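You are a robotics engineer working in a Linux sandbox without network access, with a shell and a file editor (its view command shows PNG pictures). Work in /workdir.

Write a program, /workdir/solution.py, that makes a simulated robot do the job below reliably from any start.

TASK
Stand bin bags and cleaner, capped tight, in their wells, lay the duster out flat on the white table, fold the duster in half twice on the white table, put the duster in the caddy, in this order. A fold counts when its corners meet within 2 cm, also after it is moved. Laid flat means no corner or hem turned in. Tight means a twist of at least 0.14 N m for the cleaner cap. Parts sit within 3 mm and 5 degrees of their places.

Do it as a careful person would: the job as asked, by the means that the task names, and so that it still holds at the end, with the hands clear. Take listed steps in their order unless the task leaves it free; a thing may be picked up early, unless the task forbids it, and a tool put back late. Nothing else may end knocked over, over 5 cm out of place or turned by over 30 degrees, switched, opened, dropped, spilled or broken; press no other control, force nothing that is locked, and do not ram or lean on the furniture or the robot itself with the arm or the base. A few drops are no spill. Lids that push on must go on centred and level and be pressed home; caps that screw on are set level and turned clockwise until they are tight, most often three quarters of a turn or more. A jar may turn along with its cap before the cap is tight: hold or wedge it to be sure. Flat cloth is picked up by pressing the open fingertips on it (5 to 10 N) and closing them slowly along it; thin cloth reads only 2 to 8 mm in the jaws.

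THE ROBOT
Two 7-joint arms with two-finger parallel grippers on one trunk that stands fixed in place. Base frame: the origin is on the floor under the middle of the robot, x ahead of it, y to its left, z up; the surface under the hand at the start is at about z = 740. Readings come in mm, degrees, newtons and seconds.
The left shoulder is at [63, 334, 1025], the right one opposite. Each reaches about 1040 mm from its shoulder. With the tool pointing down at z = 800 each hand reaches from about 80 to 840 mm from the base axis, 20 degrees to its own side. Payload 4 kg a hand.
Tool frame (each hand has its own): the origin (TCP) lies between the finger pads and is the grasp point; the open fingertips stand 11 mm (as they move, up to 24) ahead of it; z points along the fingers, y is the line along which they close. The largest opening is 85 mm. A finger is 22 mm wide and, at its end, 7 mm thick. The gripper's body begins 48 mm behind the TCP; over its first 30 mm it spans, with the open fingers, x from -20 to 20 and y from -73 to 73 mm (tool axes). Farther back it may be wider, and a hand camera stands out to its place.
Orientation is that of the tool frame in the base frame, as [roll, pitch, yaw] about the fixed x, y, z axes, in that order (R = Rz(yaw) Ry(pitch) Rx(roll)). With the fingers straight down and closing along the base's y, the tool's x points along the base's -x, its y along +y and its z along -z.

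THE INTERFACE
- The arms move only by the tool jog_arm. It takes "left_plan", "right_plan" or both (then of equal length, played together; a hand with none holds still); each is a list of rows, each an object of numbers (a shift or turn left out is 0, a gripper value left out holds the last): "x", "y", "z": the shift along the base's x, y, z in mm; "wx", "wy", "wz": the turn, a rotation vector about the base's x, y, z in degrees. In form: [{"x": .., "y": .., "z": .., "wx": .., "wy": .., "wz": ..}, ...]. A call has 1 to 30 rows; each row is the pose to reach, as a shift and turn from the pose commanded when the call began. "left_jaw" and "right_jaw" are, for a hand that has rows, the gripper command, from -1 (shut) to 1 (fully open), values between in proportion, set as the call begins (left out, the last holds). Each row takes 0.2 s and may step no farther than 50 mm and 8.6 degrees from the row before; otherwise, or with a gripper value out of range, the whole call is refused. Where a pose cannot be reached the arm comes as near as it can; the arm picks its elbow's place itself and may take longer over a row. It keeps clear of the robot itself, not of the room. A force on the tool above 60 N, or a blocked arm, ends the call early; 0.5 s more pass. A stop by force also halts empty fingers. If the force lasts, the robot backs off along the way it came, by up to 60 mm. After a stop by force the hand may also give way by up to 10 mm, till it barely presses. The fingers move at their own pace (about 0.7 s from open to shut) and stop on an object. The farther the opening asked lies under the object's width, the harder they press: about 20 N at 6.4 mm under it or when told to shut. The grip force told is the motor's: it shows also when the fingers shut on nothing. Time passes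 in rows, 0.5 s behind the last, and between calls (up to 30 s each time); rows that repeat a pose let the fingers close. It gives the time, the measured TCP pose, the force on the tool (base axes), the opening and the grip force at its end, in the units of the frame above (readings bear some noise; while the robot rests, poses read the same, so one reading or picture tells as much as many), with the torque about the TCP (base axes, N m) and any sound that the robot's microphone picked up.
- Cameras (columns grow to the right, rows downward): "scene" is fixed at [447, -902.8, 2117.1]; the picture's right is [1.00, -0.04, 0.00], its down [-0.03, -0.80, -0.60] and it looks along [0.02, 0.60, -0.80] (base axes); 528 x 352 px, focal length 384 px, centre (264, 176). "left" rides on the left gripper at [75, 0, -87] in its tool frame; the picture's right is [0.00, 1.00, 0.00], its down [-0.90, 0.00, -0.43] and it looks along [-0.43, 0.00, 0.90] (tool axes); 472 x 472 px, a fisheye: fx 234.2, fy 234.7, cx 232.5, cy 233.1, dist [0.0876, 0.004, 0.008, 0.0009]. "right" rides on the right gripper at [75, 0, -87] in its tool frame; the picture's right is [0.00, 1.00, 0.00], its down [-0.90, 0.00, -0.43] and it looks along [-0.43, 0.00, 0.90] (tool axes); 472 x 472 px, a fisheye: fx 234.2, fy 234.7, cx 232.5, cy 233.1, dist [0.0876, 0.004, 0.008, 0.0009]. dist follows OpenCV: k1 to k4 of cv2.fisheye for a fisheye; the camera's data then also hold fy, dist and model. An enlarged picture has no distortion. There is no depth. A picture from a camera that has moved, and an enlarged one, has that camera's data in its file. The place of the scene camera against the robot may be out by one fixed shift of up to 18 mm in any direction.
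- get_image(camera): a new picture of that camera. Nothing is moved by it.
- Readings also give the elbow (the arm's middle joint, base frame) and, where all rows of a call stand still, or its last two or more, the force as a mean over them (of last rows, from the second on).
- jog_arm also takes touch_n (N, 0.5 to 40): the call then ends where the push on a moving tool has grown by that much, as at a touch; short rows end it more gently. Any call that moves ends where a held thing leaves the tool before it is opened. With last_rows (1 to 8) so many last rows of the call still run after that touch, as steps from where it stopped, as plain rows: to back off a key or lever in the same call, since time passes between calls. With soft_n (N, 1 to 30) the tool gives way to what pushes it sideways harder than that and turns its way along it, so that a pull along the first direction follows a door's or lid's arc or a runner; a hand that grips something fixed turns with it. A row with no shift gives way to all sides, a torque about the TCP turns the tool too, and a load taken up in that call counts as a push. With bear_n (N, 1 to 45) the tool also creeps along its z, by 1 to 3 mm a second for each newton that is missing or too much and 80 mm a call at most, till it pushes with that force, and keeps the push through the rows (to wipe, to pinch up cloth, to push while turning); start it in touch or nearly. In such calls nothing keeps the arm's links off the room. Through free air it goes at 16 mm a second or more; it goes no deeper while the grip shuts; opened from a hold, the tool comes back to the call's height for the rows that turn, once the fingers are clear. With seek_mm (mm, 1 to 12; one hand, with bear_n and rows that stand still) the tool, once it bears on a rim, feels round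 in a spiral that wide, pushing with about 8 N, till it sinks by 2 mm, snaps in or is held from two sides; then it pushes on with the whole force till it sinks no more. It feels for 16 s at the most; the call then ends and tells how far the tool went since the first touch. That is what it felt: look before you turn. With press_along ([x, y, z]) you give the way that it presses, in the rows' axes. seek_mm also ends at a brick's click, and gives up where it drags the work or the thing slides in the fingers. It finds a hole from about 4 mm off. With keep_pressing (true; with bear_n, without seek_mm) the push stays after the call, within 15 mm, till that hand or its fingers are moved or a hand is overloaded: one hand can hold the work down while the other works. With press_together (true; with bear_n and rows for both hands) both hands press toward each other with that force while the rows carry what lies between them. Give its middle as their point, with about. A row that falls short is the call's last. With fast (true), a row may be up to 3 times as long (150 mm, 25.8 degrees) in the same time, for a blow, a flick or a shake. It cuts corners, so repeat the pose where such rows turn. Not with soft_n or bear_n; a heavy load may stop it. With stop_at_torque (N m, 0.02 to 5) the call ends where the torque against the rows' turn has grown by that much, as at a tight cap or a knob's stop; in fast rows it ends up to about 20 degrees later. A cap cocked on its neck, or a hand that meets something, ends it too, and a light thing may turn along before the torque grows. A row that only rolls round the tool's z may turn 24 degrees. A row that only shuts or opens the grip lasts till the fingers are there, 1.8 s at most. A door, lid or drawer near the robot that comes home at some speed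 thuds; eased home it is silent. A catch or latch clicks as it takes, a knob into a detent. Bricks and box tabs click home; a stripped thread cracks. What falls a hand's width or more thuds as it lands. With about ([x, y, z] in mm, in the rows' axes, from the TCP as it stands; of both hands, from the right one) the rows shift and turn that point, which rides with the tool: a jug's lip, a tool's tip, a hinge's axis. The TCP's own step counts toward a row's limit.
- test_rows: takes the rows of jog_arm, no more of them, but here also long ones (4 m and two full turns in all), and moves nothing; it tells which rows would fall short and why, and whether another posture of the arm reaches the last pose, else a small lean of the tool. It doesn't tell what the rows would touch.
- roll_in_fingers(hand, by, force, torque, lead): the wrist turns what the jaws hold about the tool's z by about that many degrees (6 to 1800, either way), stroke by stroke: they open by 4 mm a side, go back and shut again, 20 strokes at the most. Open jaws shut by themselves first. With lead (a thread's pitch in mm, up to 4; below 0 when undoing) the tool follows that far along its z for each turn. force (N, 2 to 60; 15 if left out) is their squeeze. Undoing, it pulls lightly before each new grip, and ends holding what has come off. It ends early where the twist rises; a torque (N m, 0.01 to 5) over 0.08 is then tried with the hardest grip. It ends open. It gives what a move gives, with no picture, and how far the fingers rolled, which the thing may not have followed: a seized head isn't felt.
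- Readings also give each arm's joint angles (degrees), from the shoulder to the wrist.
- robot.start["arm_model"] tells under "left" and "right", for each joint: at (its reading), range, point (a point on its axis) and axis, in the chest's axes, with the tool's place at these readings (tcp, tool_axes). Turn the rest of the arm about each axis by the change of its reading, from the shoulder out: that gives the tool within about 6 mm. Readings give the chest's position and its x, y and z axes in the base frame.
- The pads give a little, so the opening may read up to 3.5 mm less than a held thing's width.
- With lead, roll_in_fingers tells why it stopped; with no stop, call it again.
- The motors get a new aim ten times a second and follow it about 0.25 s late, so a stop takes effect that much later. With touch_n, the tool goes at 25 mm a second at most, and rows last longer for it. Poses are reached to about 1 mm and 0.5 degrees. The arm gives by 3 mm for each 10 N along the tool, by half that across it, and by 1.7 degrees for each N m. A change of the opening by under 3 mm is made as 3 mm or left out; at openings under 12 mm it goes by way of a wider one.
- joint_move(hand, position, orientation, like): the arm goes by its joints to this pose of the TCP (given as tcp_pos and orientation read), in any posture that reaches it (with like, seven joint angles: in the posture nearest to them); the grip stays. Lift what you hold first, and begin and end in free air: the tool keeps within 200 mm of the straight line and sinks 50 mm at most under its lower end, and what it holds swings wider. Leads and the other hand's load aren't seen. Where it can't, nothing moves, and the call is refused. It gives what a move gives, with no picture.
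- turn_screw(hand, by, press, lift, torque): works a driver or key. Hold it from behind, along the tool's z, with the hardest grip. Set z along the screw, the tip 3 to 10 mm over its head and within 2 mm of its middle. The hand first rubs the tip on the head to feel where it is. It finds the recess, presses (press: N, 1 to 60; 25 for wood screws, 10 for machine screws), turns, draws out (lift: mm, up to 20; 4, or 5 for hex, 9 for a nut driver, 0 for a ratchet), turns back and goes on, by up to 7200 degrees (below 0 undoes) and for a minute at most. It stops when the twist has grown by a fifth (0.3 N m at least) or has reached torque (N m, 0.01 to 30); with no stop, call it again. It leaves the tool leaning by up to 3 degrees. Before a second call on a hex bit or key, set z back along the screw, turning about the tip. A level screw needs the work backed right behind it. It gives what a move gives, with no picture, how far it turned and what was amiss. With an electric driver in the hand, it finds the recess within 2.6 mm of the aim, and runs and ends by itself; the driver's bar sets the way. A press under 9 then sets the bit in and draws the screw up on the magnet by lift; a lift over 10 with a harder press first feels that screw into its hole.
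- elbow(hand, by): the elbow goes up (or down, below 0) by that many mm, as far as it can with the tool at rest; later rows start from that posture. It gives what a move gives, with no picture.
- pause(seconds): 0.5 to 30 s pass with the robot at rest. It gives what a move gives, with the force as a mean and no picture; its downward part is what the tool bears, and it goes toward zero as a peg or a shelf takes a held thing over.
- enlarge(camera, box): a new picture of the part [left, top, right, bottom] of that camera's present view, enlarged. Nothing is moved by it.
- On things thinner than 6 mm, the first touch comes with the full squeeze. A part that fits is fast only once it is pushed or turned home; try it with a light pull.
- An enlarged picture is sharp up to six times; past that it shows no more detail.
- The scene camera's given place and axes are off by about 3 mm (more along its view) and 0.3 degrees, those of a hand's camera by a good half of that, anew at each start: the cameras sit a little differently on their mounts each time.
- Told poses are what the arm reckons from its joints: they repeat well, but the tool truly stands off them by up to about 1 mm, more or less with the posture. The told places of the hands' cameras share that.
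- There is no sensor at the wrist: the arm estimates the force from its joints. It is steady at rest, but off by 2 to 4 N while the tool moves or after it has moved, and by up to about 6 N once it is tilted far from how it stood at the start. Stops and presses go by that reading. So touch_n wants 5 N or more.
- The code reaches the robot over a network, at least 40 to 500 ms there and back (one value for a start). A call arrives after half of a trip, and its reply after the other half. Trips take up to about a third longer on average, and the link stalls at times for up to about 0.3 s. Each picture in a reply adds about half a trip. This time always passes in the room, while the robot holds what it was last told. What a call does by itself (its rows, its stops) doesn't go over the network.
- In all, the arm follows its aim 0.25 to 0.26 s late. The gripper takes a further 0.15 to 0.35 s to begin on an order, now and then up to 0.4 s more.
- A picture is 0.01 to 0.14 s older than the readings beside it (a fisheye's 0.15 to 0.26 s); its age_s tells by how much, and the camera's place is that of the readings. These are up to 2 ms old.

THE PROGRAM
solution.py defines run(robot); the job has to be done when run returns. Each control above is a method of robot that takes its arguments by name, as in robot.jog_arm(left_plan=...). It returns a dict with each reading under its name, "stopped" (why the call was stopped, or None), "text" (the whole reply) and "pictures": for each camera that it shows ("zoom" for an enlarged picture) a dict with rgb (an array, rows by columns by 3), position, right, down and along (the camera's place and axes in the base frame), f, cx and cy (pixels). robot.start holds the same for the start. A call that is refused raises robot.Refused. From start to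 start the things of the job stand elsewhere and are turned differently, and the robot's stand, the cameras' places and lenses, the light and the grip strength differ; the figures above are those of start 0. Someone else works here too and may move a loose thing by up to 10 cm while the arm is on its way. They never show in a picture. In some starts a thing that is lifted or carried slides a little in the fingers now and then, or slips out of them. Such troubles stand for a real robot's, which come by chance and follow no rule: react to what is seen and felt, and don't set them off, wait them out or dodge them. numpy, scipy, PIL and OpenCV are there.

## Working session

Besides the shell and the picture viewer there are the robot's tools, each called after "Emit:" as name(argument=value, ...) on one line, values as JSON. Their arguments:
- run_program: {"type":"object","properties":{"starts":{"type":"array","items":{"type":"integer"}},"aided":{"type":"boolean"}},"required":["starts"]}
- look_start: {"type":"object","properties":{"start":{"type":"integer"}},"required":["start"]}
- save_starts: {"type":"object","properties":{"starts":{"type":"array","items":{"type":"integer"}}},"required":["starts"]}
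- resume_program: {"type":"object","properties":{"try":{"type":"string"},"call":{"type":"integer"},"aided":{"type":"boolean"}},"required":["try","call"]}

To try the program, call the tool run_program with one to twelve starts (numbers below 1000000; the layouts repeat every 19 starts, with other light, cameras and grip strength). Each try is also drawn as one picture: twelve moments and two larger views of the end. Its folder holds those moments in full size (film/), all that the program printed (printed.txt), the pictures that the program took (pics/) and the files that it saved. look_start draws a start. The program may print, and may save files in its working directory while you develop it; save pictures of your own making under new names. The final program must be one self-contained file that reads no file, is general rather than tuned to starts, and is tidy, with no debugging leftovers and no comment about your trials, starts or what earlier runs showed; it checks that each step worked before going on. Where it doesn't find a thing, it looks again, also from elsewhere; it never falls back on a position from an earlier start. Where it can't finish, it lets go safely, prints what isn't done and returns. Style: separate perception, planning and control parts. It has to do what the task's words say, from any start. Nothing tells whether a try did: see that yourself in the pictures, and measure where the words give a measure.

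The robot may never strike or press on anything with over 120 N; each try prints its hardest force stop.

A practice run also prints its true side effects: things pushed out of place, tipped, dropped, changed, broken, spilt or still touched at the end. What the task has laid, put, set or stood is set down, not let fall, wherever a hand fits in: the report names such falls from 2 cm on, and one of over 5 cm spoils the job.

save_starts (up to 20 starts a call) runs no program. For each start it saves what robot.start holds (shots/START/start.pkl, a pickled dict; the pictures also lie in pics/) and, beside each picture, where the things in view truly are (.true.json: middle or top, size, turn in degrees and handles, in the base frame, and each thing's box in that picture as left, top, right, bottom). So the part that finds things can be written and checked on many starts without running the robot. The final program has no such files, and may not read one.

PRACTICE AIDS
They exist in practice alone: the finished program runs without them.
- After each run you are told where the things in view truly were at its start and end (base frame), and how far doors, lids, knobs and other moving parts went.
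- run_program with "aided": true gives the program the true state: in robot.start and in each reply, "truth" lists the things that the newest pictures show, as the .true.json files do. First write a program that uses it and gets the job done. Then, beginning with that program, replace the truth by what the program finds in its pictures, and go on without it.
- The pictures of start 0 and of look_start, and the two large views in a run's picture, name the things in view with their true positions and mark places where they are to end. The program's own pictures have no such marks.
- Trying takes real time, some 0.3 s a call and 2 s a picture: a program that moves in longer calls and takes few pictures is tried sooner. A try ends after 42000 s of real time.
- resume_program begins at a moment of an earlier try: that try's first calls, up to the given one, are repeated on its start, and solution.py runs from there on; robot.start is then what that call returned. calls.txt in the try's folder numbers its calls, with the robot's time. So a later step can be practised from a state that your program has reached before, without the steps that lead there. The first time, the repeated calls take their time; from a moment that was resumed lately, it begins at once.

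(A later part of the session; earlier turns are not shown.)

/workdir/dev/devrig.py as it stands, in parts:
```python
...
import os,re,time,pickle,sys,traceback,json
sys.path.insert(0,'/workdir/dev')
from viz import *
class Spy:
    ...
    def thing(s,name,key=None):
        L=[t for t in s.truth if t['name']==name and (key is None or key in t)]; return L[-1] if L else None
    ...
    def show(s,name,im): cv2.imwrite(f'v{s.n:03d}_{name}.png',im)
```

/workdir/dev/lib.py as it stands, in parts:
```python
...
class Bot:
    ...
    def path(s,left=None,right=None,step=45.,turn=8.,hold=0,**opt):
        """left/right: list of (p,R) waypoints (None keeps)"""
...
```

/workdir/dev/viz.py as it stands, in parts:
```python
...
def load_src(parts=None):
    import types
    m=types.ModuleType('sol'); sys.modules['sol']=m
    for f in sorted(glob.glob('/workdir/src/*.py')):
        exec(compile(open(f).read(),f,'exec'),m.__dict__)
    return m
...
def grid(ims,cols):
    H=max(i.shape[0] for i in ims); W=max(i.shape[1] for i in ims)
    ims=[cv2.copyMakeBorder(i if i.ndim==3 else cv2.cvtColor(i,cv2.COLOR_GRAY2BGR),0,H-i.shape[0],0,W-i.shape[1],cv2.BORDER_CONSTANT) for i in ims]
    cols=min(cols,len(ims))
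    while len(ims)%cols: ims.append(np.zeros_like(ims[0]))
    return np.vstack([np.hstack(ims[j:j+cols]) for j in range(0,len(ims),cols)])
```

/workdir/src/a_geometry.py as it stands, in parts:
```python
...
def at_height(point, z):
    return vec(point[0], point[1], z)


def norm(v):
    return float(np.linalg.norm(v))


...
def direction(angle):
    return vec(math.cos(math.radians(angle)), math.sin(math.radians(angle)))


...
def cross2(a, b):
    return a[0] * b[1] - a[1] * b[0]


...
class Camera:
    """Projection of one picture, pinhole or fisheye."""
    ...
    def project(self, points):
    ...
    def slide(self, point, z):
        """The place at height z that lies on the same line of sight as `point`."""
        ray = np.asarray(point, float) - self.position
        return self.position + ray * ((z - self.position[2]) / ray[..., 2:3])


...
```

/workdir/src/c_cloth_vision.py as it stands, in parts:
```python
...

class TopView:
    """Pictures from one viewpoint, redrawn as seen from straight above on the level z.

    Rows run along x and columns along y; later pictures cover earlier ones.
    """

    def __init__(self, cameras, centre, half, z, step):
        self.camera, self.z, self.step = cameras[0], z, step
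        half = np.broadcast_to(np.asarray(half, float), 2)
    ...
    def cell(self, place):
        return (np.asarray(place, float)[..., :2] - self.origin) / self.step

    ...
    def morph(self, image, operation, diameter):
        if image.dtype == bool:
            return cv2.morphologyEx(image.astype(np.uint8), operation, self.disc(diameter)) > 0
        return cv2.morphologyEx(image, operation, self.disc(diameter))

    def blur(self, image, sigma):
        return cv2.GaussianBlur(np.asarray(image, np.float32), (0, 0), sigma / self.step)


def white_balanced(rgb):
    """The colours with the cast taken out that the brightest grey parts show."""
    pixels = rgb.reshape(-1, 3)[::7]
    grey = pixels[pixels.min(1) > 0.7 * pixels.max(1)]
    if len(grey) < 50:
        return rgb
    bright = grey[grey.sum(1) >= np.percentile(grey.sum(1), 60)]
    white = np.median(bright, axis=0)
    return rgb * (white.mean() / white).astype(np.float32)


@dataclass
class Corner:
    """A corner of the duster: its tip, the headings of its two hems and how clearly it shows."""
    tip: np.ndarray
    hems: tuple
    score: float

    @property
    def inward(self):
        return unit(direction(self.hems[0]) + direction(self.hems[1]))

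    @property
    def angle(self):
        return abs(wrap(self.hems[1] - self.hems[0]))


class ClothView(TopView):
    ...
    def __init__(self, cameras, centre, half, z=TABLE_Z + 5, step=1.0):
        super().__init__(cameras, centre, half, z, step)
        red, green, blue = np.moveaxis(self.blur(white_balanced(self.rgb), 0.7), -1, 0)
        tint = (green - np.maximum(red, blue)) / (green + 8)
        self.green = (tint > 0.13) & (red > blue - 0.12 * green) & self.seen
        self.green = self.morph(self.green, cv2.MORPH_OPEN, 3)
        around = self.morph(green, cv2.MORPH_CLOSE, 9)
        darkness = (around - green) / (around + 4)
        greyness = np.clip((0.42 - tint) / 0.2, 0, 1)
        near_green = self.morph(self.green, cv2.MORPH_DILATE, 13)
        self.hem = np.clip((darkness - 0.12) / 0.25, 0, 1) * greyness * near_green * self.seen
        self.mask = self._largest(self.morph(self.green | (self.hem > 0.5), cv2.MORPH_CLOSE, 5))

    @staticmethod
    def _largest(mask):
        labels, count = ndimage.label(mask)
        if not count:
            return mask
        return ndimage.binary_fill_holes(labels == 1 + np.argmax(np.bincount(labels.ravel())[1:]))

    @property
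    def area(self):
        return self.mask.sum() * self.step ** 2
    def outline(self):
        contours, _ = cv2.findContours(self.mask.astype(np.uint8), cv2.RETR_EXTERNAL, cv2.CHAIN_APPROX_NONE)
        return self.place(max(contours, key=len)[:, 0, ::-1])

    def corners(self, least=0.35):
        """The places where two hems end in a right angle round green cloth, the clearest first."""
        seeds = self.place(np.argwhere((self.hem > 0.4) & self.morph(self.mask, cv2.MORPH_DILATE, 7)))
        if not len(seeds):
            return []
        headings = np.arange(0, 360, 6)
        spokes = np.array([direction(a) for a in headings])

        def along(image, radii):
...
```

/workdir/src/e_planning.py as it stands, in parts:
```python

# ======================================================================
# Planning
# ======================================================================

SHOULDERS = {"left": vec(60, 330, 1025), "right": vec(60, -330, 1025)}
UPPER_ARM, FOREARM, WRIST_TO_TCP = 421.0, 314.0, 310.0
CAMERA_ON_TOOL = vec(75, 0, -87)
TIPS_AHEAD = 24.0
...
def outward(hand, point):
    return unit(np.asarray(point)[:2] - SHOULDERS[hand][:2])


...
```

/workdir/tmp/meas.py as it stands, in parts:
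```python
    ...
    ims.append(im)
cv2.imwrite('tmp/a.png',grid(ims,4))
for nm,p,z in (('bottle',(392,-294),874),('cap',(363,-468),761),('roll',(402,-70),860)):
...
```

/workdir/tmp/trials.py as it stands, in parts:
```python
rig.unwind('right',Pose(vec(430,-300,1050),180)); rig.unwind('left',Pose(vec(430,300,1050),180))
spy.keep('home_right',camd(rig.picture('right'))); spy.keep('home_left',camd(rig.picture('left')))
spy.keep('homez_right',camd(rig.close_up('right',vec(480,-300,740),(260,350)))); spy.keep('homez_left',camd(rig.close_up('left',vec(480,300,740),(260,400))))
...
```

Emit:
run_program(starts=[9,10,11,12,13,14,15,16,17], aided=true)

```text
start 9: the program ran to its end; ended at 22 s after 12 calls; force stops 0; side effects: none; picture: runs/024_start9/film.png
truly, at the start (base frame, mm): cleaner bottle middle [403.0, -579.0, 810.0], turned 79.0 degrees; bin bag roll middle [461.0, -120.0, 800.0], turned 59.0 degrees; cleaner cap middle [396.0, -468.0, 750.0], turned 100.0 degrees; duster middle [528.0, 334.0, 760.0], its own corners [[417.0, 393.0, 757.0], [498.0, 238.0, 746.0], [514.0, 267.0, 793.0], [601.0, 467.0, 743.0]], 33% lying open; white table top [590.0, -60.0, 740.0], turned -90.0 degrees; caddy top [570.0, -330.0, 744.0], turned -90.0 degrees; caddy middle [570.0, -370.0, 762.0], turned -90.0 degrees
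truly, at the end (base frame, mm): cleaner bottle middle [403.0, -579.0, 810.0], turned 79.0 degrees; bin bag roll middle [461.0, -120.0, 800.0], turned 59.0 degrees; cleaner cap middle [396.0, -468.0, 750.0], turned 100.0 degrees; duster middle [528.0, 334.0, 760.0], its own corners [[417.0, 393.0, 757.0], [498.0, 238.0, 746.0], [514.0, 267.0, 793.0], [601.0, 467.0, 743.0]], 33% lying open; white table top [590.0, -60.0, 740.0], turned -90.0 degrees; caddy top [570.0, -330.0, 744.0], turned -90.0 degrees; caddy middle [570.0, -370.0, 762.0], turned -90.0 degrees

start 10: the program ran to its end; ended at 23 s after 12 calls; force stops 0; side effects: none; picture: runs/024_start10/film.png
truly, at the start (base frame, mm): cleaner bottle middle [284.0, -452.0, 810.0], turned 132.0 degrees; bin bag roll middle [322.0, -329.0, 800.0], turned 83.0 degrees; cleaner cap middle [278.0, -383.0, 750.0], turned -91.0 degrees; duster middle [409.0, 298.0, 760.0], its own corners [[290.0, 342.0, 756.0], [389.0, 195.0, 745.0], [408.0, 231.0, 793.0], [471.0, 434.0, 743.0]], 33% lying open; white table top [490.0, -60.0, 740.0], turned -90.0 degrees; caddy top [470.0, -330.0, 744.0], turned -90.0 degrees; rag middle [421.0, -829.0, 752.0], its own corners [[375.0, -764.0, 743.0], [370.0, -775.0, 749.0], [348.0, -780.0, 743.0], [363.0, -769.0, 758.0]], 31% lying open; order thirteen bag middle [610.0, -800.0, 868.0], turned -87.0 degrees; order fifteen bag middle [610.0, -925.0, 868.0], turned -85.0 degrees
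truly, at the end (base frame, mm): cleaner bottle middle [284.0, -452.0, 810.0], turned 132.0 degrees; bin bag roll middle [322.0, -329.0, 800.0], turned 83.0 degrees; cleaner cap middle [278.0, -383.0, 750.0], turned -91.0 degrees; duster middle [409.0, 298.0, 760.0], its own corners [[290.0, 342.0, 756.0], [389.0, 195.0, 745.0], [408.0, 231.0, 793.0], [471.0, 434.0, 743.0]], 33% lying open; white table top [490.0, -60.0, 740.0], turned -90.0 degrees; caddy top [470.0, -330.0, 744.0], turned -90.0 degrees; caddy middle [470.0, -370.0, 762.0], turned -90.0 degrees

start 11: the program ran to its end; ended at 22 s after 12 calls; force stops 0; side effects: none; picture: runs/024_start11/film.png
truly, at the start (base frame, mm): cleaner bottle middle [415.0, -430.0, 810.0], turned -95.0 degrees; bin bag roll middle [433.0, -127.0, 800.0], turned -112.0 degrees; cleaner cap middle [438.0, -348.0, 750.0], turned -4.0 degrees; duster middle [609.0, 323.0, 760.0], its own corners [[480.0, 370.0, 750.0], [571.0, 235.0, 746.0], [595.0, 259.0, 793.0], [688.0, 455.0, 743.0]], 34% lying open; white table top [640.0, -10.0, 740.0], turned -90.0 degrees; caddy top [620.0, -280.0, 744.0], turned -90.0 degrees; caddy middle [620.0, -320.0, 762.0], turned -90.0 degrees
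truly, at the end (base frame, mm): cleaner bottle middle [415.0, -430.0, 810.0], turned -95.0 degrees; bin bag roll middle [433.0, -127.0, 800.0], turned -112.0 degrees; cleaner cap middle [438.0, -348.0, 750.0], turned -4.0 degrees; duster middle [609.0, 323.0, 760.0], its own corners [[480.0, 370.0, 750.0], [571.0, 235.0, 746.0], [595.0, 259.0, 793.0], [688.0, 455.0, 743.0]], 34% lying open; white table top [640.0, -10.0, 740.0], turned -90.0 degrees; caddy top [620.0, -280.0, 744.0], turned -90.0 degrees; caddy middle [620.0, -320.0, 762.0], turned -90.0 degrees

start 12: the program ran to its end; ended at 22 s after 12 calls; force stops 0; side effects: none; picture: runs/024_start12/film.png
truly, at the start (base frame, mm): cleaner bottle middle [398.0, -344.0, 810.0], turned -108.0 degrees; bin bag roll middle [400.0, -181.0, 800.0], turned -63.0 degrees; cleaner cap middle [348.0, -14.0, 750.0], turned -37.0 degrees; duster middle [588.0, 366.0, 760.0], its own corners [[500.0, 450.0, 756.0], [539.0, 275.0, 745.0], [567.0, 303.0, 794.0], [682.0, 480.0, 743.0]], 34% lying open; white table top [590.0, 90.0, 740.0], turned -90.0 degrees; caddy top [570.0, -180.0, 744.0], turned -90.0 degrees; caddy middle [570.0, -220.0, 762.0], turned -90.0 degrees
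truly, at the end (base frame, mm): cleaner bottle middle [398.0, -344.0, 810.0], turned -108.0 degrees; bin bag roll middle [400.0, -181.0, 800.0], turned -63.0 degrees; cleaner cap middle [348.0, -14.0, 750.0], turned -37.0 degrees; duster middle [588.0, 366.0, 760.0], its own corners [[500.0, 450.0, 756.0], [539.0, 275.0, 745.0], [567.0, 303.0, 794.0], [682.0, 480.0, 743.0]], 34% lying open; white table top [590.0, 90.0, 740.0], turned -90.0 degrees; caddy top [570.0, -180.0, 744.0], turned -90.0 degrees; caddy middle [570.0, -220.0, 762.0], turned -90.0 degrees

start 13: the program ran to its end; ended at 24 s after 12 calls; force stops 0; side effects: none; picture: runs/024_start13/film.png
truly, at the start (base frame, mm): cleaner bottle middle [380.0, -536.0, 810.0], turned -110.0 degrees; bin bag roll middle [403.0, -364.0, 800.0], turned -36.0 degrees; cleaner cap middle [392.0, -240.0, 750.0], turned 41.0 degrees; duster middle [546.0, 266.0, 760.0], its own corners [[432.0, 217.0, 758.0], [543.0, 176.0, 748.0], [565.0, 231.0, 774.0], [572.0, 414.0, 743.0]], 32% lying open; white table top [590.0, -60.0, 740.0], turned -90.0 degrees; caddy top [570.0, -330.0, 744.0], turned -90.0 degrees; rag middle [521.0, -829.0, 752.0], its own corners [[475.0, -764.0, 743.0], [470.0, -775.0, 749.0], [448.0, -780.0, 743.0], [463.0, -769.0, 758.0]], 31% lying open; order thirteen bag middle [710.0, -800.0, 868.0], turned -87.0 degrees
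truly, at the end (base frame, mm): cleaner bottle middle [380.0, -536.0, 810.0], turned -110.0 degrees; bin bag roll middle [403.0, -364.0, 800.0], turned -36.0 degrees; cleaner cap middle [392.0, -240.0, 750.0], turned 41.0 degrees; duster middle [546.0, 266.0, 760.0], its own corners [[432.0, 217.0, 758.0], [543.0, 176.0, 748.0], [565.0, 231.0, 774.0], [572.0, 414.0, 743.0]], 32% lying open; white table top [590.0, -60.0, 740.0], turned -90.0 degrees; caddy top [570.0, -330.0, 744.0], turned -90.0 degrees; caddy middle [570.0, -370.0, 762.0], turned -90.0 degrees

start 14: the program ran to its end; ended at 26 s after 12 calls; force stops 0; side effects: none; picture: runs/024_start14/film.png
truly, at the start (base frame, mm): cleaner bottle middle [392.0, -381.0, 810.0], turned 66.0 degrees; bin bag roll middle [424.0, -174.0, 800.0], turned -152.0 degrees; cleaner cap middle [429.0, -498.0, 750.0], turned -145.0 degrees; duster middle [524.0, 255.0, 761.0], its own corners [[417.0, 196.0, 764.0], [533.0, 168.0, 749.0], [546.0, 228.0, 775.0], [533.0, 406.0, 743.0]], 32% lying open; white table top [640.0, -10.0, 740.0], turned -90.0 degrees; caddy top [620.0, -280.0, 744.0], turned -90.0 degrees; caddy middle [620.0, -320.0, 762.0], turned -90.0 degrees
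truly, at the end (base frame, mm): cleaner bottle middle [392.0, -381.0, 810.0], turned 66.0 degrees; bin bag roll middle [424.0, -174.0, 800.0], turned -152.0 degrees; cleaner cap middle [429.0, -498.0, 750.0], turned -145.0 degrees; duster middle [524.0, 255.0, 761.0], its own corners [[417.0, 196.0, 764.0], [533.0, 168.0, 749.0], [546.0, 228.0, 775.0], [533.0, 406.0, 743.0]], 32% lying open; white table top [640.0, -10.0, 740.0], turned -90.0 degrees; caddy top [620.0, -280.0, 744.0], turned -90.0 degrees; caddy middle [620.0, -320.0, 762.0], turned -90.0 degrees

start 15: the program ran to its end; ended at 22 s after 12 calls; force stops 0; side effects: none; picture: runs/024_start15/film.png
truly, at the start (base frame, mm): cleaner bottle middle [534.0, -470.0, 810.0], turned 79.0 degrees; bin bag roll middle [508.0, -242.0, 800.0], turned 61.0 degrees; cleaner cap middle [518.0, -24.0, 750.0], turned -141.0 degrees; duster middle [637.0, 404.0, 761.0], its own corners [[525.0, 452.0, 751.0], [625.0, 305.0, 745.0], [634.0, 338.0, 803.0], [678.0, 548.0, 743.0]], 32% lying open; white table top [690.0, 40.0, 740.0], turned -90.0 degrees; caddy top [670.0, -230.0, 744.0], turned -90.0 degrees; caddy middle [670.0, -270.0, 762.0], turned -90.0 degrees
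truly, at the end (base frame, mm): cleaner bottle middle [534.0, -470.0, 810.0], turned 79.0 degrees; bin bag roll middle [508.0, -242.0, 800.0], turned 61.0 degrees; cleaner cap middle [518.0, -24.0, 750.0], turned -141.0 degrees; duster middle [637.0, 404.0, 761.0], its own corners [[525.0, 452.0, 751.0], [625.0, 305.0, 745.0], [634.0, 338.0, 803.0], [678.0, 548.0, 743.0]], 32% lying open; white table top [690.0, 40.0, 740.0], turned -90.0 degrees; caddy top [670.0, -230.0, 744.0], turned -90.0 degrees; caddy middle [670.0, -270.0, 762.0], turned -90.0 degrees

start 16: the program ran to its end; ended at 23 s after 12 calls; force stops 0; side effects: none; picture: runs/024_start16/film.png
truly, at the start (base frame, mm): cleaner bottle middle [455.0, -404.0, 810.0], turned 114.0 degrees; bin bag roll middle [439.0, -482.0, 800.0], turned -100.0 degrees; cleaner cap middle [469.0, -298.0, 750.0], turned 47.0 degrees; duster middle [671.0, 268.0, 761.0], its own corners [[555.0, 311.0, 751.0], [660.0, 167.0, 745.0], [661.0, 194.0, 791.0], [730.0, 406.0, 743.0]], 32% lying open; white table top [690.0, -10.0, 740.0], turned -90.0 degrees; caddy top [670.0, -280.0, 744.0], turned -90.0 degrees; caddy middle [670.0, -320.0, 762.0], turned -90.0 degrees
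truly, at the end (base frame, mm): cleaner bottle middle [455.0, -404.0, 810.0], turned 114.0 degrees; bin bag roll middle [439.0, -482.0, 800.0], turned -100.0 degrees; cleaner cap middle [469.0, -298.0, 750.0], turned 47.0 degrees; duster middle [671.0, 268.0, 761.0], its own corners [[555.0, 311.0, 751.0], [660.0, 167.0, 745.0], [661.0, 194.0, 791.0], [730.0, 406.0, 743.0]], 32% lying open; white table top [690.0, -10.0, 740.0], turned -90.0 degrees; caddy top [670.0, -280.0, 744.0], turned -90.0 degrees; caddy middle [670.0, -320.0, 762.0], turned -90.0 degrees

start 17: the program ran to its end; ended at 26 s after 12 calls; force stops 0; side effects: none; picture: runs/024_start17/film.png
truly, at the start (base frame, mm): cleaner bottle middle [335.0, -302.0, 810.0], turned 12.0 degrees; bin bag roll middle [339.0, -447.0, 800.0], turned 56.0 degrees; cleaner cap middle [339.0, -373.0, 750.0], turned -52.0 degrees; duster middle [461.0, 337.0, 761.0], its own corners [[360.0, 269.0, 757.0], [476.0, 253.0, 748.0], [480.0, 304.0, 792.0], [456.0, 489.0, 743.0]], 31% lying open; white table top [540.0, 40.0, 740.0], turned -90.0 degrees; caddy top [520.0, -230.0, 744.0], turned -90.0 degrees; caddy middle [520.0, -270.0, 762.0], turned -90.0 degrees
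truly, at the end (base frame, mm): cleaner bottle middle [335.0, -302.0, 810.0], turned 12.0 degrees; bin bag roll middle [339.0, -447.0, 800.0], turned 56.0 degrees; cleaner cap middle [339.0, -373.0, 750.0], turned -52.0 degrees; duster middle [461.0, 337.0, 761.0], its own corners [[360.0, 269.0, 757.0], [476.0, 253.0, 748.0], [480.0, 304.0, 792.0], [456.0, 489.0, 743.0]], 31% lying open; white table top [540.0, 40.0, 740.0], turned -90.0 degrees; caddy top [520.0, -230.0, 744.0], turned -90.0 degrees; caddy middle [520.0, -270.0, 762.0], turned -90.0 degrees
```

```bash
cd /workdir; cat > dev/head.py <<'E'
import glob,pickle,cv2,sys,re,json,time
sys.path.insert(0,'/workdir/dev')
from viz import *
S=load_src(); globals().update({k:v for k,v in S.__dict__.items() if not k.startswith('__')})
def kept(run,name):
    f=sorted(glob.glob(f'/workdir/runs/{run}/k*_{name}.pkl'))[-1]; return pickle.load(open(f,'rb'))
def label(im,t): im=np.ascontiguousarray(im); cv2.putText(im,str(t),(4,14),0,0.5,(0,255,255),1); return im
def bgr(c): return np.clip(c.rgb[...,::-1],0,255).astype(np.uint8).copy()
def tr(T,name,key='centre'):
    return np.array([t for t in T if t['name']==name and key in t][-1][key])
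E
python3 - <<'E'
exec(open('dev/head.py').read())
ims=[]
for n in ('hand180_34','hand270_34','hand270_85'):
    d=kept('023_start18',n)['obj']; cam=Camera(d['cam']); p=d['tcp']
    zz,uu=np.mgrid[260:-40:-0.5,-130:130:0.5]; P=np.dstack([p[0]+uu,p[1]+0*uu,p[2]+zz])
    px=cam.project(P).astype(np.float32); im=cv2.remap(np.clip(bgr(cam)*1.8,0,255).astype(np.uint8),px[...,0],px[...,1],cv2.INTER_CUBIC)
    for z in range(-20,260,20): cv2.line(im,(0,(260-z)*2),(10,(260-z)*2),(0,0,255),1); cv2.putText(im,str(z),(12,(260-z)*2+4),0,0.35,(0,0,255),1)
    for u in range(-120,130,20): cv2.line(im,((u+130)*2,590),((u+130)*2,600),(0,0,255),1); cv2.putText(im,str(u),((u+130)*2-10,585),0,0.35,(0,0,255),1)
    ims.append(im)
cv2.imwrite('tmp/a.png',grid(ims,3))
ims=[]
for n in (0,3,5,6,10,12,15,16):
    r=glob.glob(f'runs/02[34]_start{n}')[0][5:]
    for k in ('home_right','home_left','nearfish0'): ims.append(label(cv2.resize(bgr(Camera(kept(r,k)['obj'])),(310,310),interpolation=cv2.INTER_AREA),n))
cv2.imwrite('tmp/b.png',grid(ims,6))
E
```

```text
(no output)
```

View /workdir/tmp/a.png

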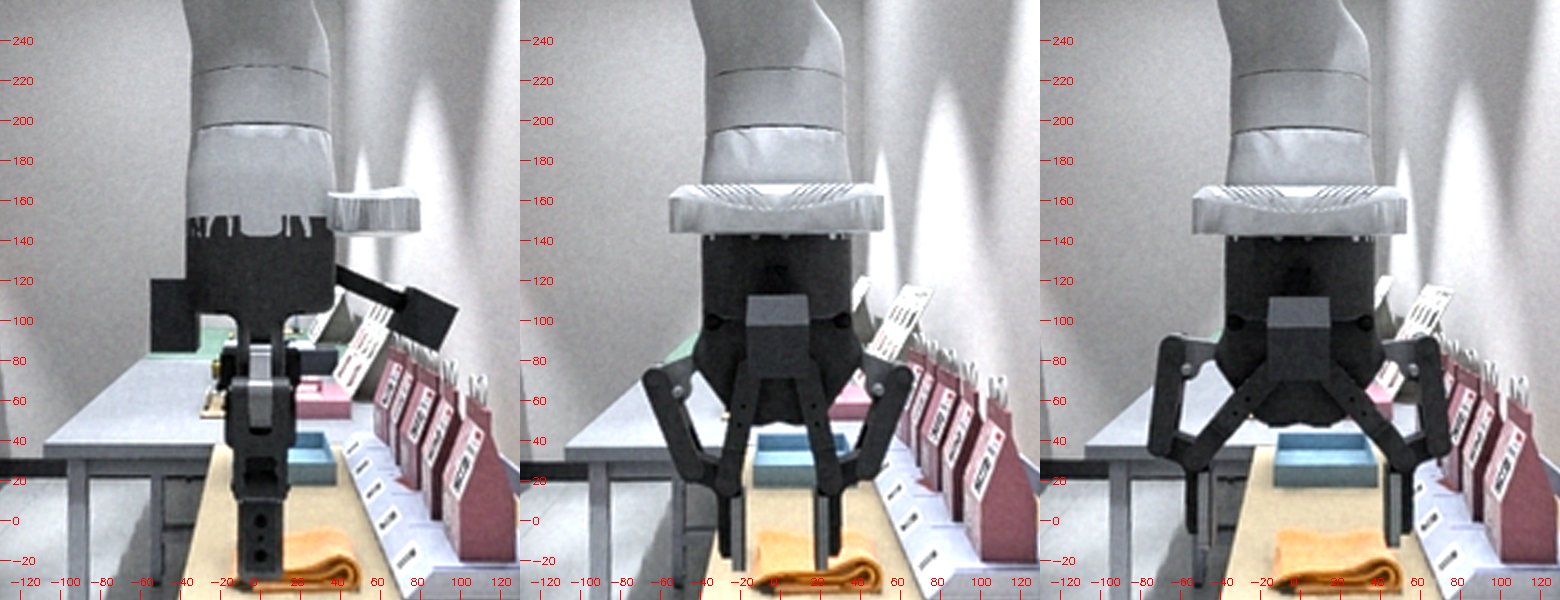

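View /workdir/tmp/b.png

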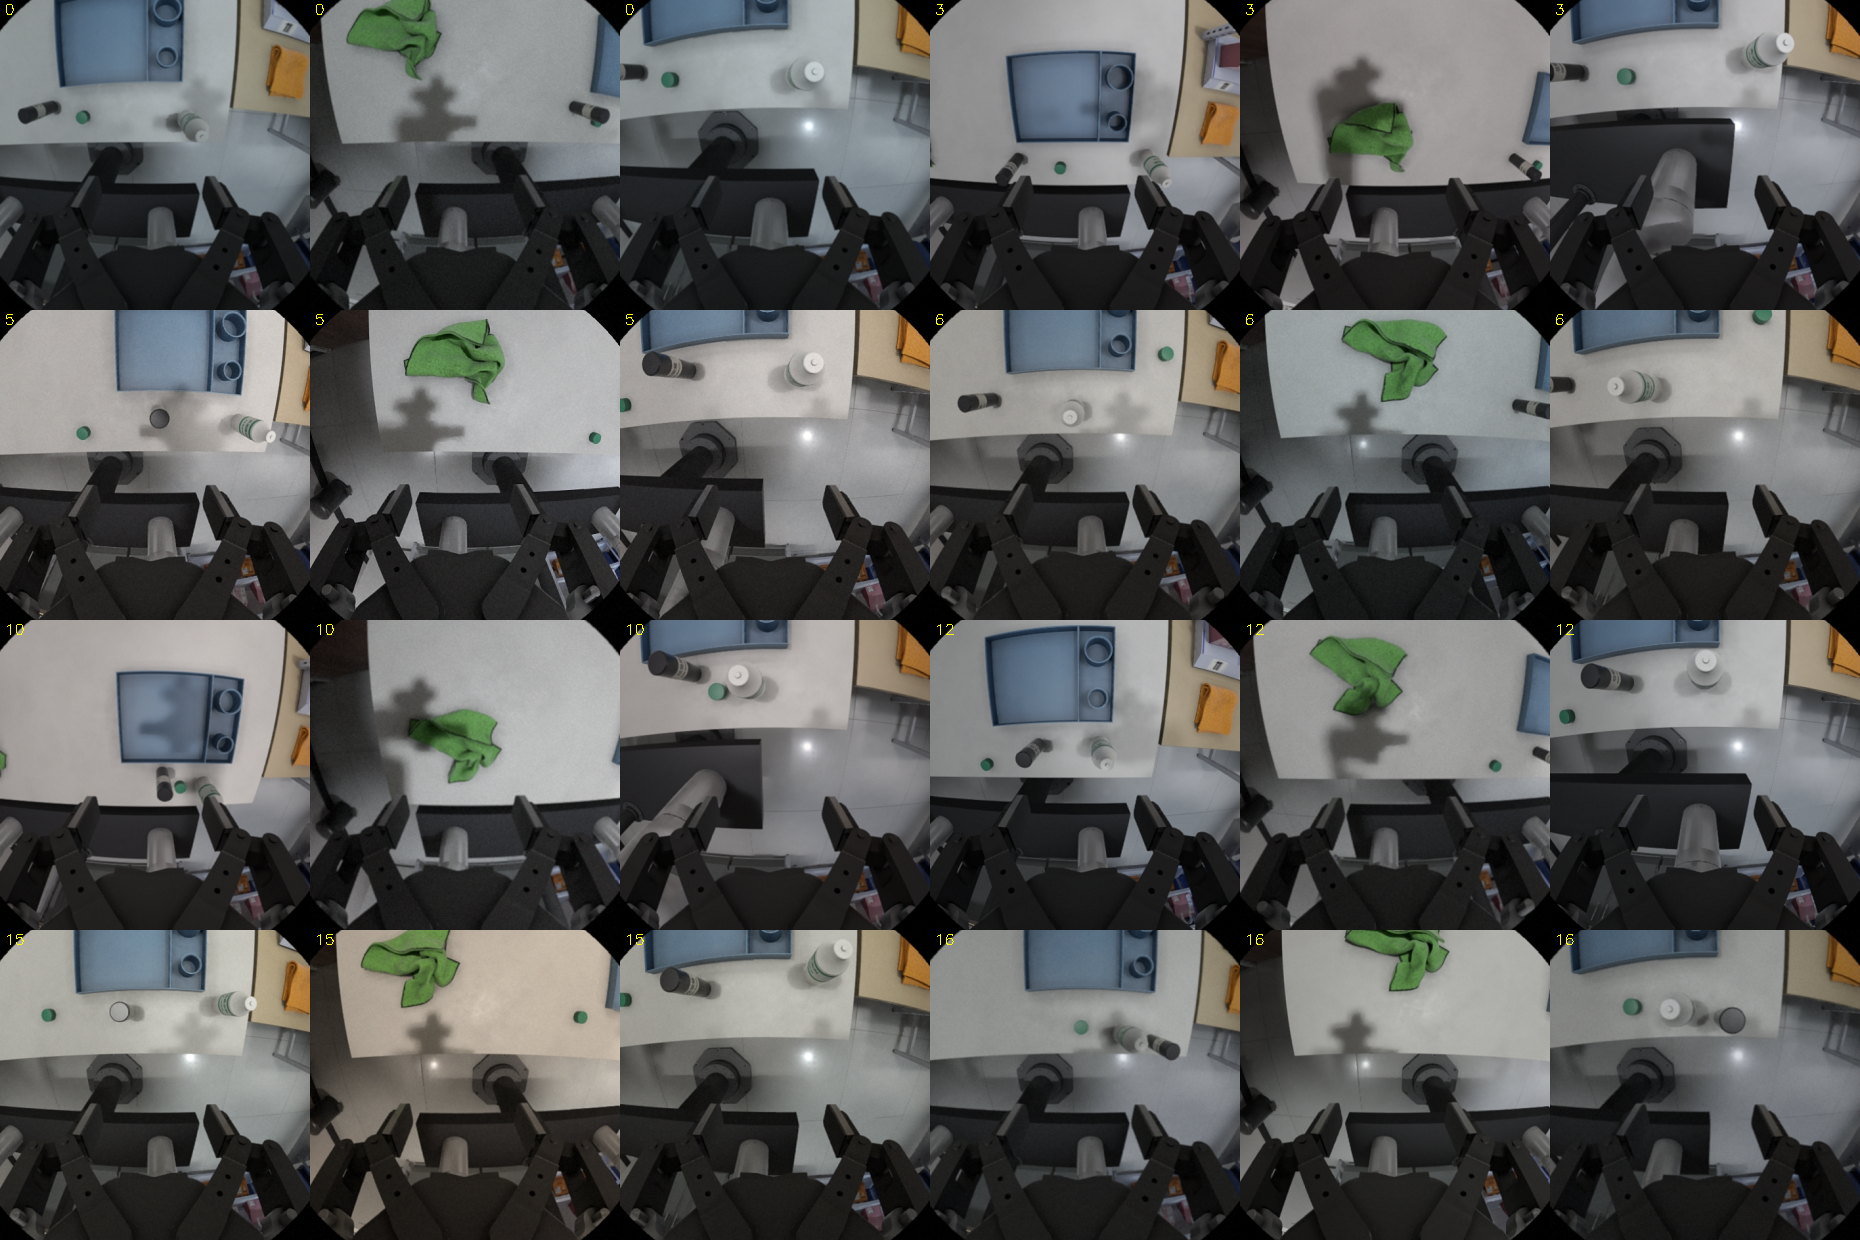

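```bash
cd /workdir; python3 - <<'E'
s=open('src/c_cloth_vision.py').read()
i=s.index('class TopView'); j=s.index('@dataclass\nclass Corner')
top=s[i:j]
open('src/c_cloth_vision.py','w').write(s[:i]+s[j:])
open('src/b_vision.py','w').write('''

# ======================================================================
# Perception
# ======================================================================

'''+top+'''def ramp(values, low, high):
    return np.clip((values - low) / (high - low), 0, 1)


def colour_shares(rgb):
    """How much each pixel is of the caddy's blue, of the cleaner's teal, and black."""
    red, green, blue = np.moveaxis(white_balanced(rgb.astype(np.float32)), -1, 0)
    blueness = ramp(np.minimum(blue - red, 2.5 * (blue - green)) / (blue + 10), 0.12, 0.24)
    teal = ramp((green - red) / (green + 10), 0.08, 0.26) * ramp((green - blue) / (green + 10), 0.0, 0.08)
    teal *= ramp((blue - red) / (green + 10), -0.02, 0.04)
    black = ramp(green / np.percentile(green, 85), 0.5, 0.36) * (1 - blueness) * (1 - teal)
    return {"blue": blueness, "teal": teal, "black": black}


# ----------------------------------------------------------------------
# Table and caddy
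# ----------------------------------------------------------------------

@dataclass
class Table:
    """The white table's top, from its near right corner `low` to its far left corner `high`."""
    low: np.ndarray
    high: np.ndarray

    def holds(self, places, margin=0.0):
        places = np.asarray(places)[..., :2]
        return ((places > self.low + margin) & (places < self.high - margin)).all(-1)


def find_table(camera):
    """The table, from a picture of its near and left edges; None if they do not show."""
    view = TopView([camera], (400, 450), (300, 400), TABLE_Z, 2.0)
    light = np.log(view.blur(view.rgb.mean(-1), 1.5) + 10)

    def edges(rise, seen):
        rise = np.ma.masked_array(np.tanh(rise / 0.08), ~view.morph(seen, cv2.MORPH_ERODE, 12))
        strength = np.ma.median(rise, axis=1).filled(0) * (rise.count(axis=1) > 20)
        peaks = (strength > 0.45) & (strength == ndimage.maximum_filter1d(strength, 21))
        return np.flatnonzero(peaks)

    middle = slice(*view.cell(vec((0, 100), (0, 480)))[:, 1].astype(int))
    rise = np.roll(light, -2, axis=0) - np.roll(light, 2, axis=0)
    near = edges(rise[:, middle], view.seen[:, middle])
    if not len(near):
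        return None
    top = slice(near[-1] + 5, near[-1] + 130)
    rise = np.roll(light, 2, axis=1) - np.roll(light, -2, axis=1)
    left = edges(rise[top].T, view.seen[top].T)
    left = left[left > middle.stop]
    if not len(left):
        return None
    corner = view.place((near[-1], left[0]))
    return Table(corner - vec(0, TABLE_SIZE[1]), corner + vec(TABLE_SIZE[0], 0))


CADDY_SIZE = vec(220, 300)
CADDY_RIM_Z = TABLE_Z + 45
CADDY_FLOOR_Z = TABLE_Z + 4
TRAY_HALF = 107.0


@dataclass
class Caddy:
    """The caddy's middle and the way from its wells to its tray."""
    middle: np.ndarray
    to_tray: np.ndarray

    def place(self, across, along):
        return self.middle + vec(self.to_tray[1], -self.to_tray[0]) * across + self.to_tray * along

    def gap(self, places):
        """How far the places lie outside the caddy's walls."""
        offset = np.asarray(places)[..., :2] - self.middle
        local = np.abs(np.stack([cross2(offset.T, self.to_tray).T, offset @ self.to_tray], -1))
        return np.linalg.norm(np.maximum(local - CADDY_SIZE / 2, 0), axis=-1)

    @property
    def tray(self):
        return self.place(0, 40)


def blue_patch(cameras, table):
    """The outline of the largest blue patch over the table, at the height of the caddy's rim."""
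    view = TopView(cameras, (table.low + table.high) / 2, TABLE_SIZE / 2, CADDY_RIM_Z, 1.5)
    mask = view.morph((colour_shares(view.rgb)["blue"] > 0.5) & view.seen, cv2.MORPH_OPEN, 4)
    outline = view.outline_of(largest_patch(view.morph(mask, cv2.MORPH_CLOSE, 12)))
    return outline if len(outline) > 200 else None


def fit_caddy(outline):
    """The caddy, if the outline is that of its whole rim; the wells are taken to be to the right."""
    middle, sides, angle = cv2.minAreaRect(outline.astype(np.float32))
    if np.abs(np.sort(sides) - CADDY_SIZE).max() > 9:
        return None
    lengthwise = direction(angle + (90 if sides[1] > sides[0] else 0))
    return Caddy(vec(*middle), lengthwise * np.sign(lengthwise[1]))


# ----------------------------------------------------------------------
# Round things
# ----------------------------------------------------------------------

@dataclass(frozen=True)
class Round:
    """A round thing.

    `bands` are (height, weight) of the marks in `colour` on its side.  `rims` are (radius, sign) of
    the circles seen on its top, with sign 1 where it gets lighter outward.
    """
    name: str
    radius: float
    height: float
    rims: tuple
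    colour: str = ""
    bands: tuple = ()


ROLL = Round("bin bag roll", 18.0, 120.0, ((18.0, 1),), "black",
             ((8, 1), (20, 1), (33, 1), (60, -1), (87, 1), (100, 1), (112, 1)))
BOTTLE = Round("cleaner bottle", 25.0, 140.0, ((11.5, -1), (3.3, -1)), "teal",
               ((20, -1), (36, -1), (51, 2), (96.5, 2), (112, -1)))
CAP = Round("cleaner cap", 17.0, 21.0, ((17.0, 1),), "teal", ((4, 1), (12, 1), (19, 1)))
CAPPED = Round("capped cleaner", 25.0, 146.0, CAP.rims, "teal", BOTTLE.bands + ((137, 2),))
SMALL_WELL = Round("small well", 23.0, 45.0, ((20.0, 1), (23.0, -1)))
LARGE_WELL = Round("large well", 30.0, 45.0, ((27.0, 1), (30.0, -1)))
WELL_PLACES = {SMALL_WELL: (-55, -112), LARGE_WELL: (50, -112)}


class SideView:
    """One picture's colours, for asking where on the table a round thing shows."""

    def __init__(self, camera, table):
        self.camera, self.table = camera, table
        self.shares = colour_shares(camera.rgb)

    def _sample(self, colour, points):
        pixels = self.camera.project(points)
        share = ndimage.map_coordinates(self.shares[colour], np.moveaxis(pixels[..., ::-1], -1, 0),
                                        order=1, cval=np.nan)
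        if colour == "black":
            share[~self.table.holds(self.camera.slide(points, TABLE_Z), 3)] = np.nan
        return share

    def match(self, thing, feet, axis):
        """From 0 to 1, how like the thing the picture is where it would run from `feet` along `axis`."""
        front = self.camera.position - feet
        front -= np.outer(front @ axis, axis)
        front /= np.linalg.norm(front, axis=1, keepdims=True) + 1e-9
        side = np.cross(axis, front)
        total = np.zeros(len(feet))

        def add(height, ahead, aside, weight):
            share = self._sample(thing.colour, feet + axis * height + front * ahead + side * aside)
            total[:] += weight * np.nan_to_num(share, nan=0.3 * (weight < 0))

        for height, weight in thing.bands:
            radius = thing.radius if height < 120 else CAP.radius
            for ahead, aside in (direction(-45), direction(0), direction(45)):
                add(height, ahead * radius, aside * radius, weight)
            if weight > 0:
                for aside in (-1, 1):
                    add(height, 0, aside * (radius + 7), -weight)
        if thing is CAP:
            for ahead in (-9, 0, 9):
                for aside in (-9, 0, 9):
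                    add(thing.height, ahead, aside, 1)
            add(thing.height, -thing.radius - 7, 0, -3)
            add(0, thing.radius + 7, 0, -3)
        return total / (3 * sum(max(weight, 0) for _, weight in thing.bands) + 9 * (thing is CAP))


def likely_places(views, thing, low, high, axes=((0, 0, 1),), step=3.0):
    """(match, middle, axis) of the places between two corners that look most like the thing."""
    grid = np.mgrid[low[0]:high[0]:step, low[1]:high[1]:step].reshape(2, -1).T
    found = []
    for axis in np.asarray(axes, float):
        height = thing.height / 2 if axis[2] else thing.radius
        middles = np.column_stack([grid, np.full(len(grid), TABLE_Z + height)])
        matches = np.array([view.match(thing, middles - axis * thing.height / 2, axis) for view in views])
        match = (np.sort(matches, axis=0)[-2:].mean(0)).clip(0)
        for _ in range(3):
            best = match.argmax()
            found.append((float(match[best]), middles[best], axis))
            match[np.linalg.norm(grid - grid[best], axis=1) < 30] = 0
    return sorted(found, key=lambda place: -place[0])


def find_rims(camera, thing, near, reach):
    """The middle of the thing's top within `reach` of `near`, and from 0 to 1 how clearly it shows."""
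    outer = max(radius for radius, _ in thing.rims) + 2
    view = TopView([camera], near, reach + outer, near[2], 0.25)
    light = np.log(view.blur(view.rgb[..., 0], 0.35) + 10)
    slopes = np.array(np.gradient(light), np.float32) * view.seen
    slopes /= np.hypot(*slopes) + 0.006
    half = int(outer / view.step)
    offsets = np.mgrid[-half:half + 1, -half:half + 1] * view.step
    distance = np.hypot(*offsets) + 1e-6
    rings = sum(sign * np.exp(-0.5 * ((distance - radius) / 0.3) ** 2) for radius, sign in thing.rims)
    kernels = (offsets / distance * rings / np.abs(rings).sum()).astype(np.float32)
    score = sum(cv2.filter2D(slope, -1, kernel, borderType=cv2.BORDER_CONSTANT)
                for slope, kernel in zip(slopes, kernels))
    score[np.linalg.norm(view.places[..., :2] - near[:2], axis=-1) > reach] = 0
    peak = np.unravel_index(score.argmax(), score.shape)
    labels, _ = ndimage.label(score > 0.85 * score[peak])
    middle = ndimage.center_of_mass(score * (labels == labels[peak])) if score[peak] > 0 else peak
    return at_height(view.place(middle), near[2]), float(score[peak])
''')
s=open('src/b_vision.py').read()
s=s.replace('''

def white_balanced''','''
    def outline_of(self, mask):
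        contours, _ = cv2.findContours(mask.astype(np.uint8), cv2.RETR_EXTERNAL, cv2.CHAIN_APPROX_NONE)
        return self.place(max(contours, key=len)[:, 0, ::-1]) if contours else np.zeros((0, 2))


def largest_patch(mask):
    labels, count = ndimage.label(mask)
    if not count:
        return mask
    return ndimage.binary_fill_holes(labels == 1 + np.argmax(np.bincount(labels.ravel())[1:]))


def white_balanced''')
open('src/b_vision.py','w').write(s)
s=open('src/c_cloth_vision.py').read()
i=s.index('    @staticmethod\n    def _largest'); j=s.index('    @property\n    def area')
s=s[:i]+s[j:]; s=s.replace('self._largest(','largest_patch(')
i=s.index('        contours, _ = cv2.findContours'); j=s.index('    def corners')
s=s[:i]+'        return self.outline_of(self.mask)\n\n'+s[j:]
open('src/c_cloth_vision.py','w').write(s)
E
cat > tmp/t1.py <<'E'
exec(open('dev/head.py').read())
for n in range(19):
    r=glob.glob(f'runs/02[34]_start{n}')[0][5:]
    k=kept(r,'nearfish1'); T=k['truth']; tab=tr(T,'white table','top'); t0=time.time()
    t=find_table(Camera(kept(r,'home_left')['obj'])); o=f'{n} table {((t.low+t.high)/2-tab[:2]).round() if t else None}'
    t=t or Table(tab[:2]-TABLE_SIZE/2,tab[:2]+TABLE_SIZE/2)
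    b=blue_patch([Camera(kept(r,'home_right')['obj'])],t); c=fit_caddy(b); o+=f" blue {((b.min(0)+b.max(0))/2-tr(T,'caddy')[:2]).round()} {c is not None}"
    V=[SideView(Camera(kept(r,v)['obj']),t) for v in ('homez_right','near0','near1')]
    for th in (ROLL,BOTTLE,CAP):
        L=likely_places(V,th,t.low,t.low+vec(330,700),step=4); o+=f" | {th.name[-4:]} {L[0][0]:.2f}/{L[1][0]:.2f} {(L[0][1]-tr(T,th.name))[:2].round()}"
    print(o,round(time.time()-t0,1))
for nm,th,p in (('bottle',BOTTLE,(392,-294,880)),('cap',CAP,(363,-468,761)),('roll',ROLL,(402,-70,860)),('small',SMALL_WELL,(515,-382,785)),('large',LARGE_WELL,(620,-382,785))):
    print(nm,find_rims(Camera(kept('022_start18',nm)['obj']),th,vec(*p),20))
E
python3 tmp/t1.py
```

```text
0 table [-10.  12.] blue [-10.  -2.] False | roll 0.68/0.25 [-4.  5.] | ttle 0.38/0.12 [  6. 263.] |  cap 0.84/0.12 [-6.  3.] 0.8
1 table [278.   8.] blue [62.  2.] False | roll 0.00/0.00 [ 222. -521.] | ttle 0.00/0.00 [ 202. -136.] |  cap 0.00/0.00 [ 210. -416.] 0.5
2 table [260.  12.] blue [52. -1.] False | roll 0.00/0.00 [204. -85.] | ttle 0.00/0.00 [ 168. -209.] |  cap 0.00/0.00 [ 161. -358.] 0.4
3 table [-12.  12.] blue [-1. -1.] False | roll 0.59/0.23 [-10.   6.] | ttle 0.37/0.32 [-20. 260.] |  cap 0.85/0.16 [-2.  3.] 0.5
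4 table [-6. 10.] blue [-41.  -2.] False | roll 0.53/0.20 [-3.  4.] | ttle 0.38/0.36 [27. 81.] |  cap 0.82/0.23 [ 1. -6.] 0.4
5 table [-10.   8.] blue [-10.   5.] False | roll 0.35/0.31 [-5.  0.] | ttle 0.41/0.33 [-16. 416.] |  cap 0.88/0.16 [0. 6.] 0.4
6 table None blue [-42.  -2.] False | roll 0.69/0.29 [-1.  2.] | ttle 0.31/0.25 [ 133. -215.] |  cap 0.92/0.18 [ 0. -2.] 0.4
7 table [356.   8.] blue [99.  2.] False | roll 0.00/0.00 [294. -98.] | ttle 0.00/0.00 [ 281. -224.] |  cap 0.00/0.00 [ 328. -451.] 0.4
8 table [278.   6.] blue [62.  1.] False | roll 0.00/0.00 [ 198. -366.] | ttle 0.00/0.00 [ 205. -520.] |  cap 0.00/0.00 [ 194. -193.] 0.4
9 table [-8.  8.] blue [-3.  3.] False | roll 0.79/0.19 [-3.  6.] | ttle 0.43/0.41 [-1.  1.] |  cap 0.82/0.19 [2. 2.] 0.5
10 table [274.   8.] blue [59.  5.] False | roll 0.00/0.00 [ 162. -313.] | ttle 0.00/0.00 [ 200. -190.] |  cap 0.00/0.00 [ 206. -259.] 0.4
11 table [-10.   6.] blue [-17.   3.] False | roll 0.60/0.27 [-3.  5.] | ttle 0.40/0.19 [15. 88.] |  cap 0.86/0.14 [-4. -2.] 0.4
12 table [-14.   8.] blue [-2. -3.] False | roll 0.75/0.47 [0. 5.] | ttle 0.23/0.16 [-34. 324.] |  cap 0.85/0.13 [0. 6.] 0.7
13 table [-10.  10.] blue [-4.  3.] False | roll 0.69/0.39 [-7. -4.] | ttle 0.30/0.28 [ 16. 308.] |  cap 0.72/0.15 [0. 4.] 0.7
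14 table [-8.  8.] blue [-14.   3.] False | roll 0.57/0.30 [-8. -2.] | ttle 0.43/0.33 [0. 1.] |  cap 0.93/0.22 [-1. -2.] 0.7
15 table [-6.  8.] blue [-40.  -3.] False | roll 0.52/0.24 [4. 0.] | ttle 0.36/0.21 [-10. 424.] |  cap 0.87/0.20 [2. 2.] 0.7
16 table [-8.  6.] blue [-42.   3.] False | roll 0.44/0.19 [-1. -8.] | ttle 0.38/0.14 [ 19. 102.] |  cap 0.74/0.22 [ 1. -4.] 0.5
17 table [-8.  8.] blue [-3. -0.] False | roll 0.46/0.16 [-11.  -3.] | ttle 0.33/0.22 [  9. -72.] |  cap 0.74/0.19 [-3.  3.] 0.4
18 table [-10.  10.] blue [-2. -1.] False | roll 0.67/0.25 [-2.  2.] | ttle 0.43/0.36 [0. 2.] |  cap 0.88/0.26 [-3. -4.] 0.4
bottle (array([ 391.99796406, -293.50203918,  880.        ]), 0.7363836169242859)
cap (array([ 363.72148051, -467.33478784,  761.        ]), 0.86982262134552)
roll (array([402.37544176, -69.50252751, 860.        ]), 0.9454821348190308)
small (array([ 514.30050331, -381.60654254,  785.        ]), 0.6597822904586792)
large (array([ 622.59738323, -382.15733776,  785.        ]), 0.6834994554519653)
```

```bash
cd /workdir; cat > tmp/t2.py <<'E'
exec(open('dev/head.py').read())
ims=[]
for n in (0,5,12,16):
    r=glob.glob(f'runs/02[34]_start{n}')[0][5:]
    for v in ('homez_right','near1'):
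        c=Camera(kept(r,v)['obj']); sh=colour_shares(c.rgb)
        ims+= [label(bgr(c)[:330],n),(np.dstack([sh['blue'],sh['teal'],sh['black']])*255).astype(np.uint8)[:330]]
cv2.imwrite('tmp/a.png',grid(ims,4))
E
python3 tmp/t2.py
```

```text
(no output)
```

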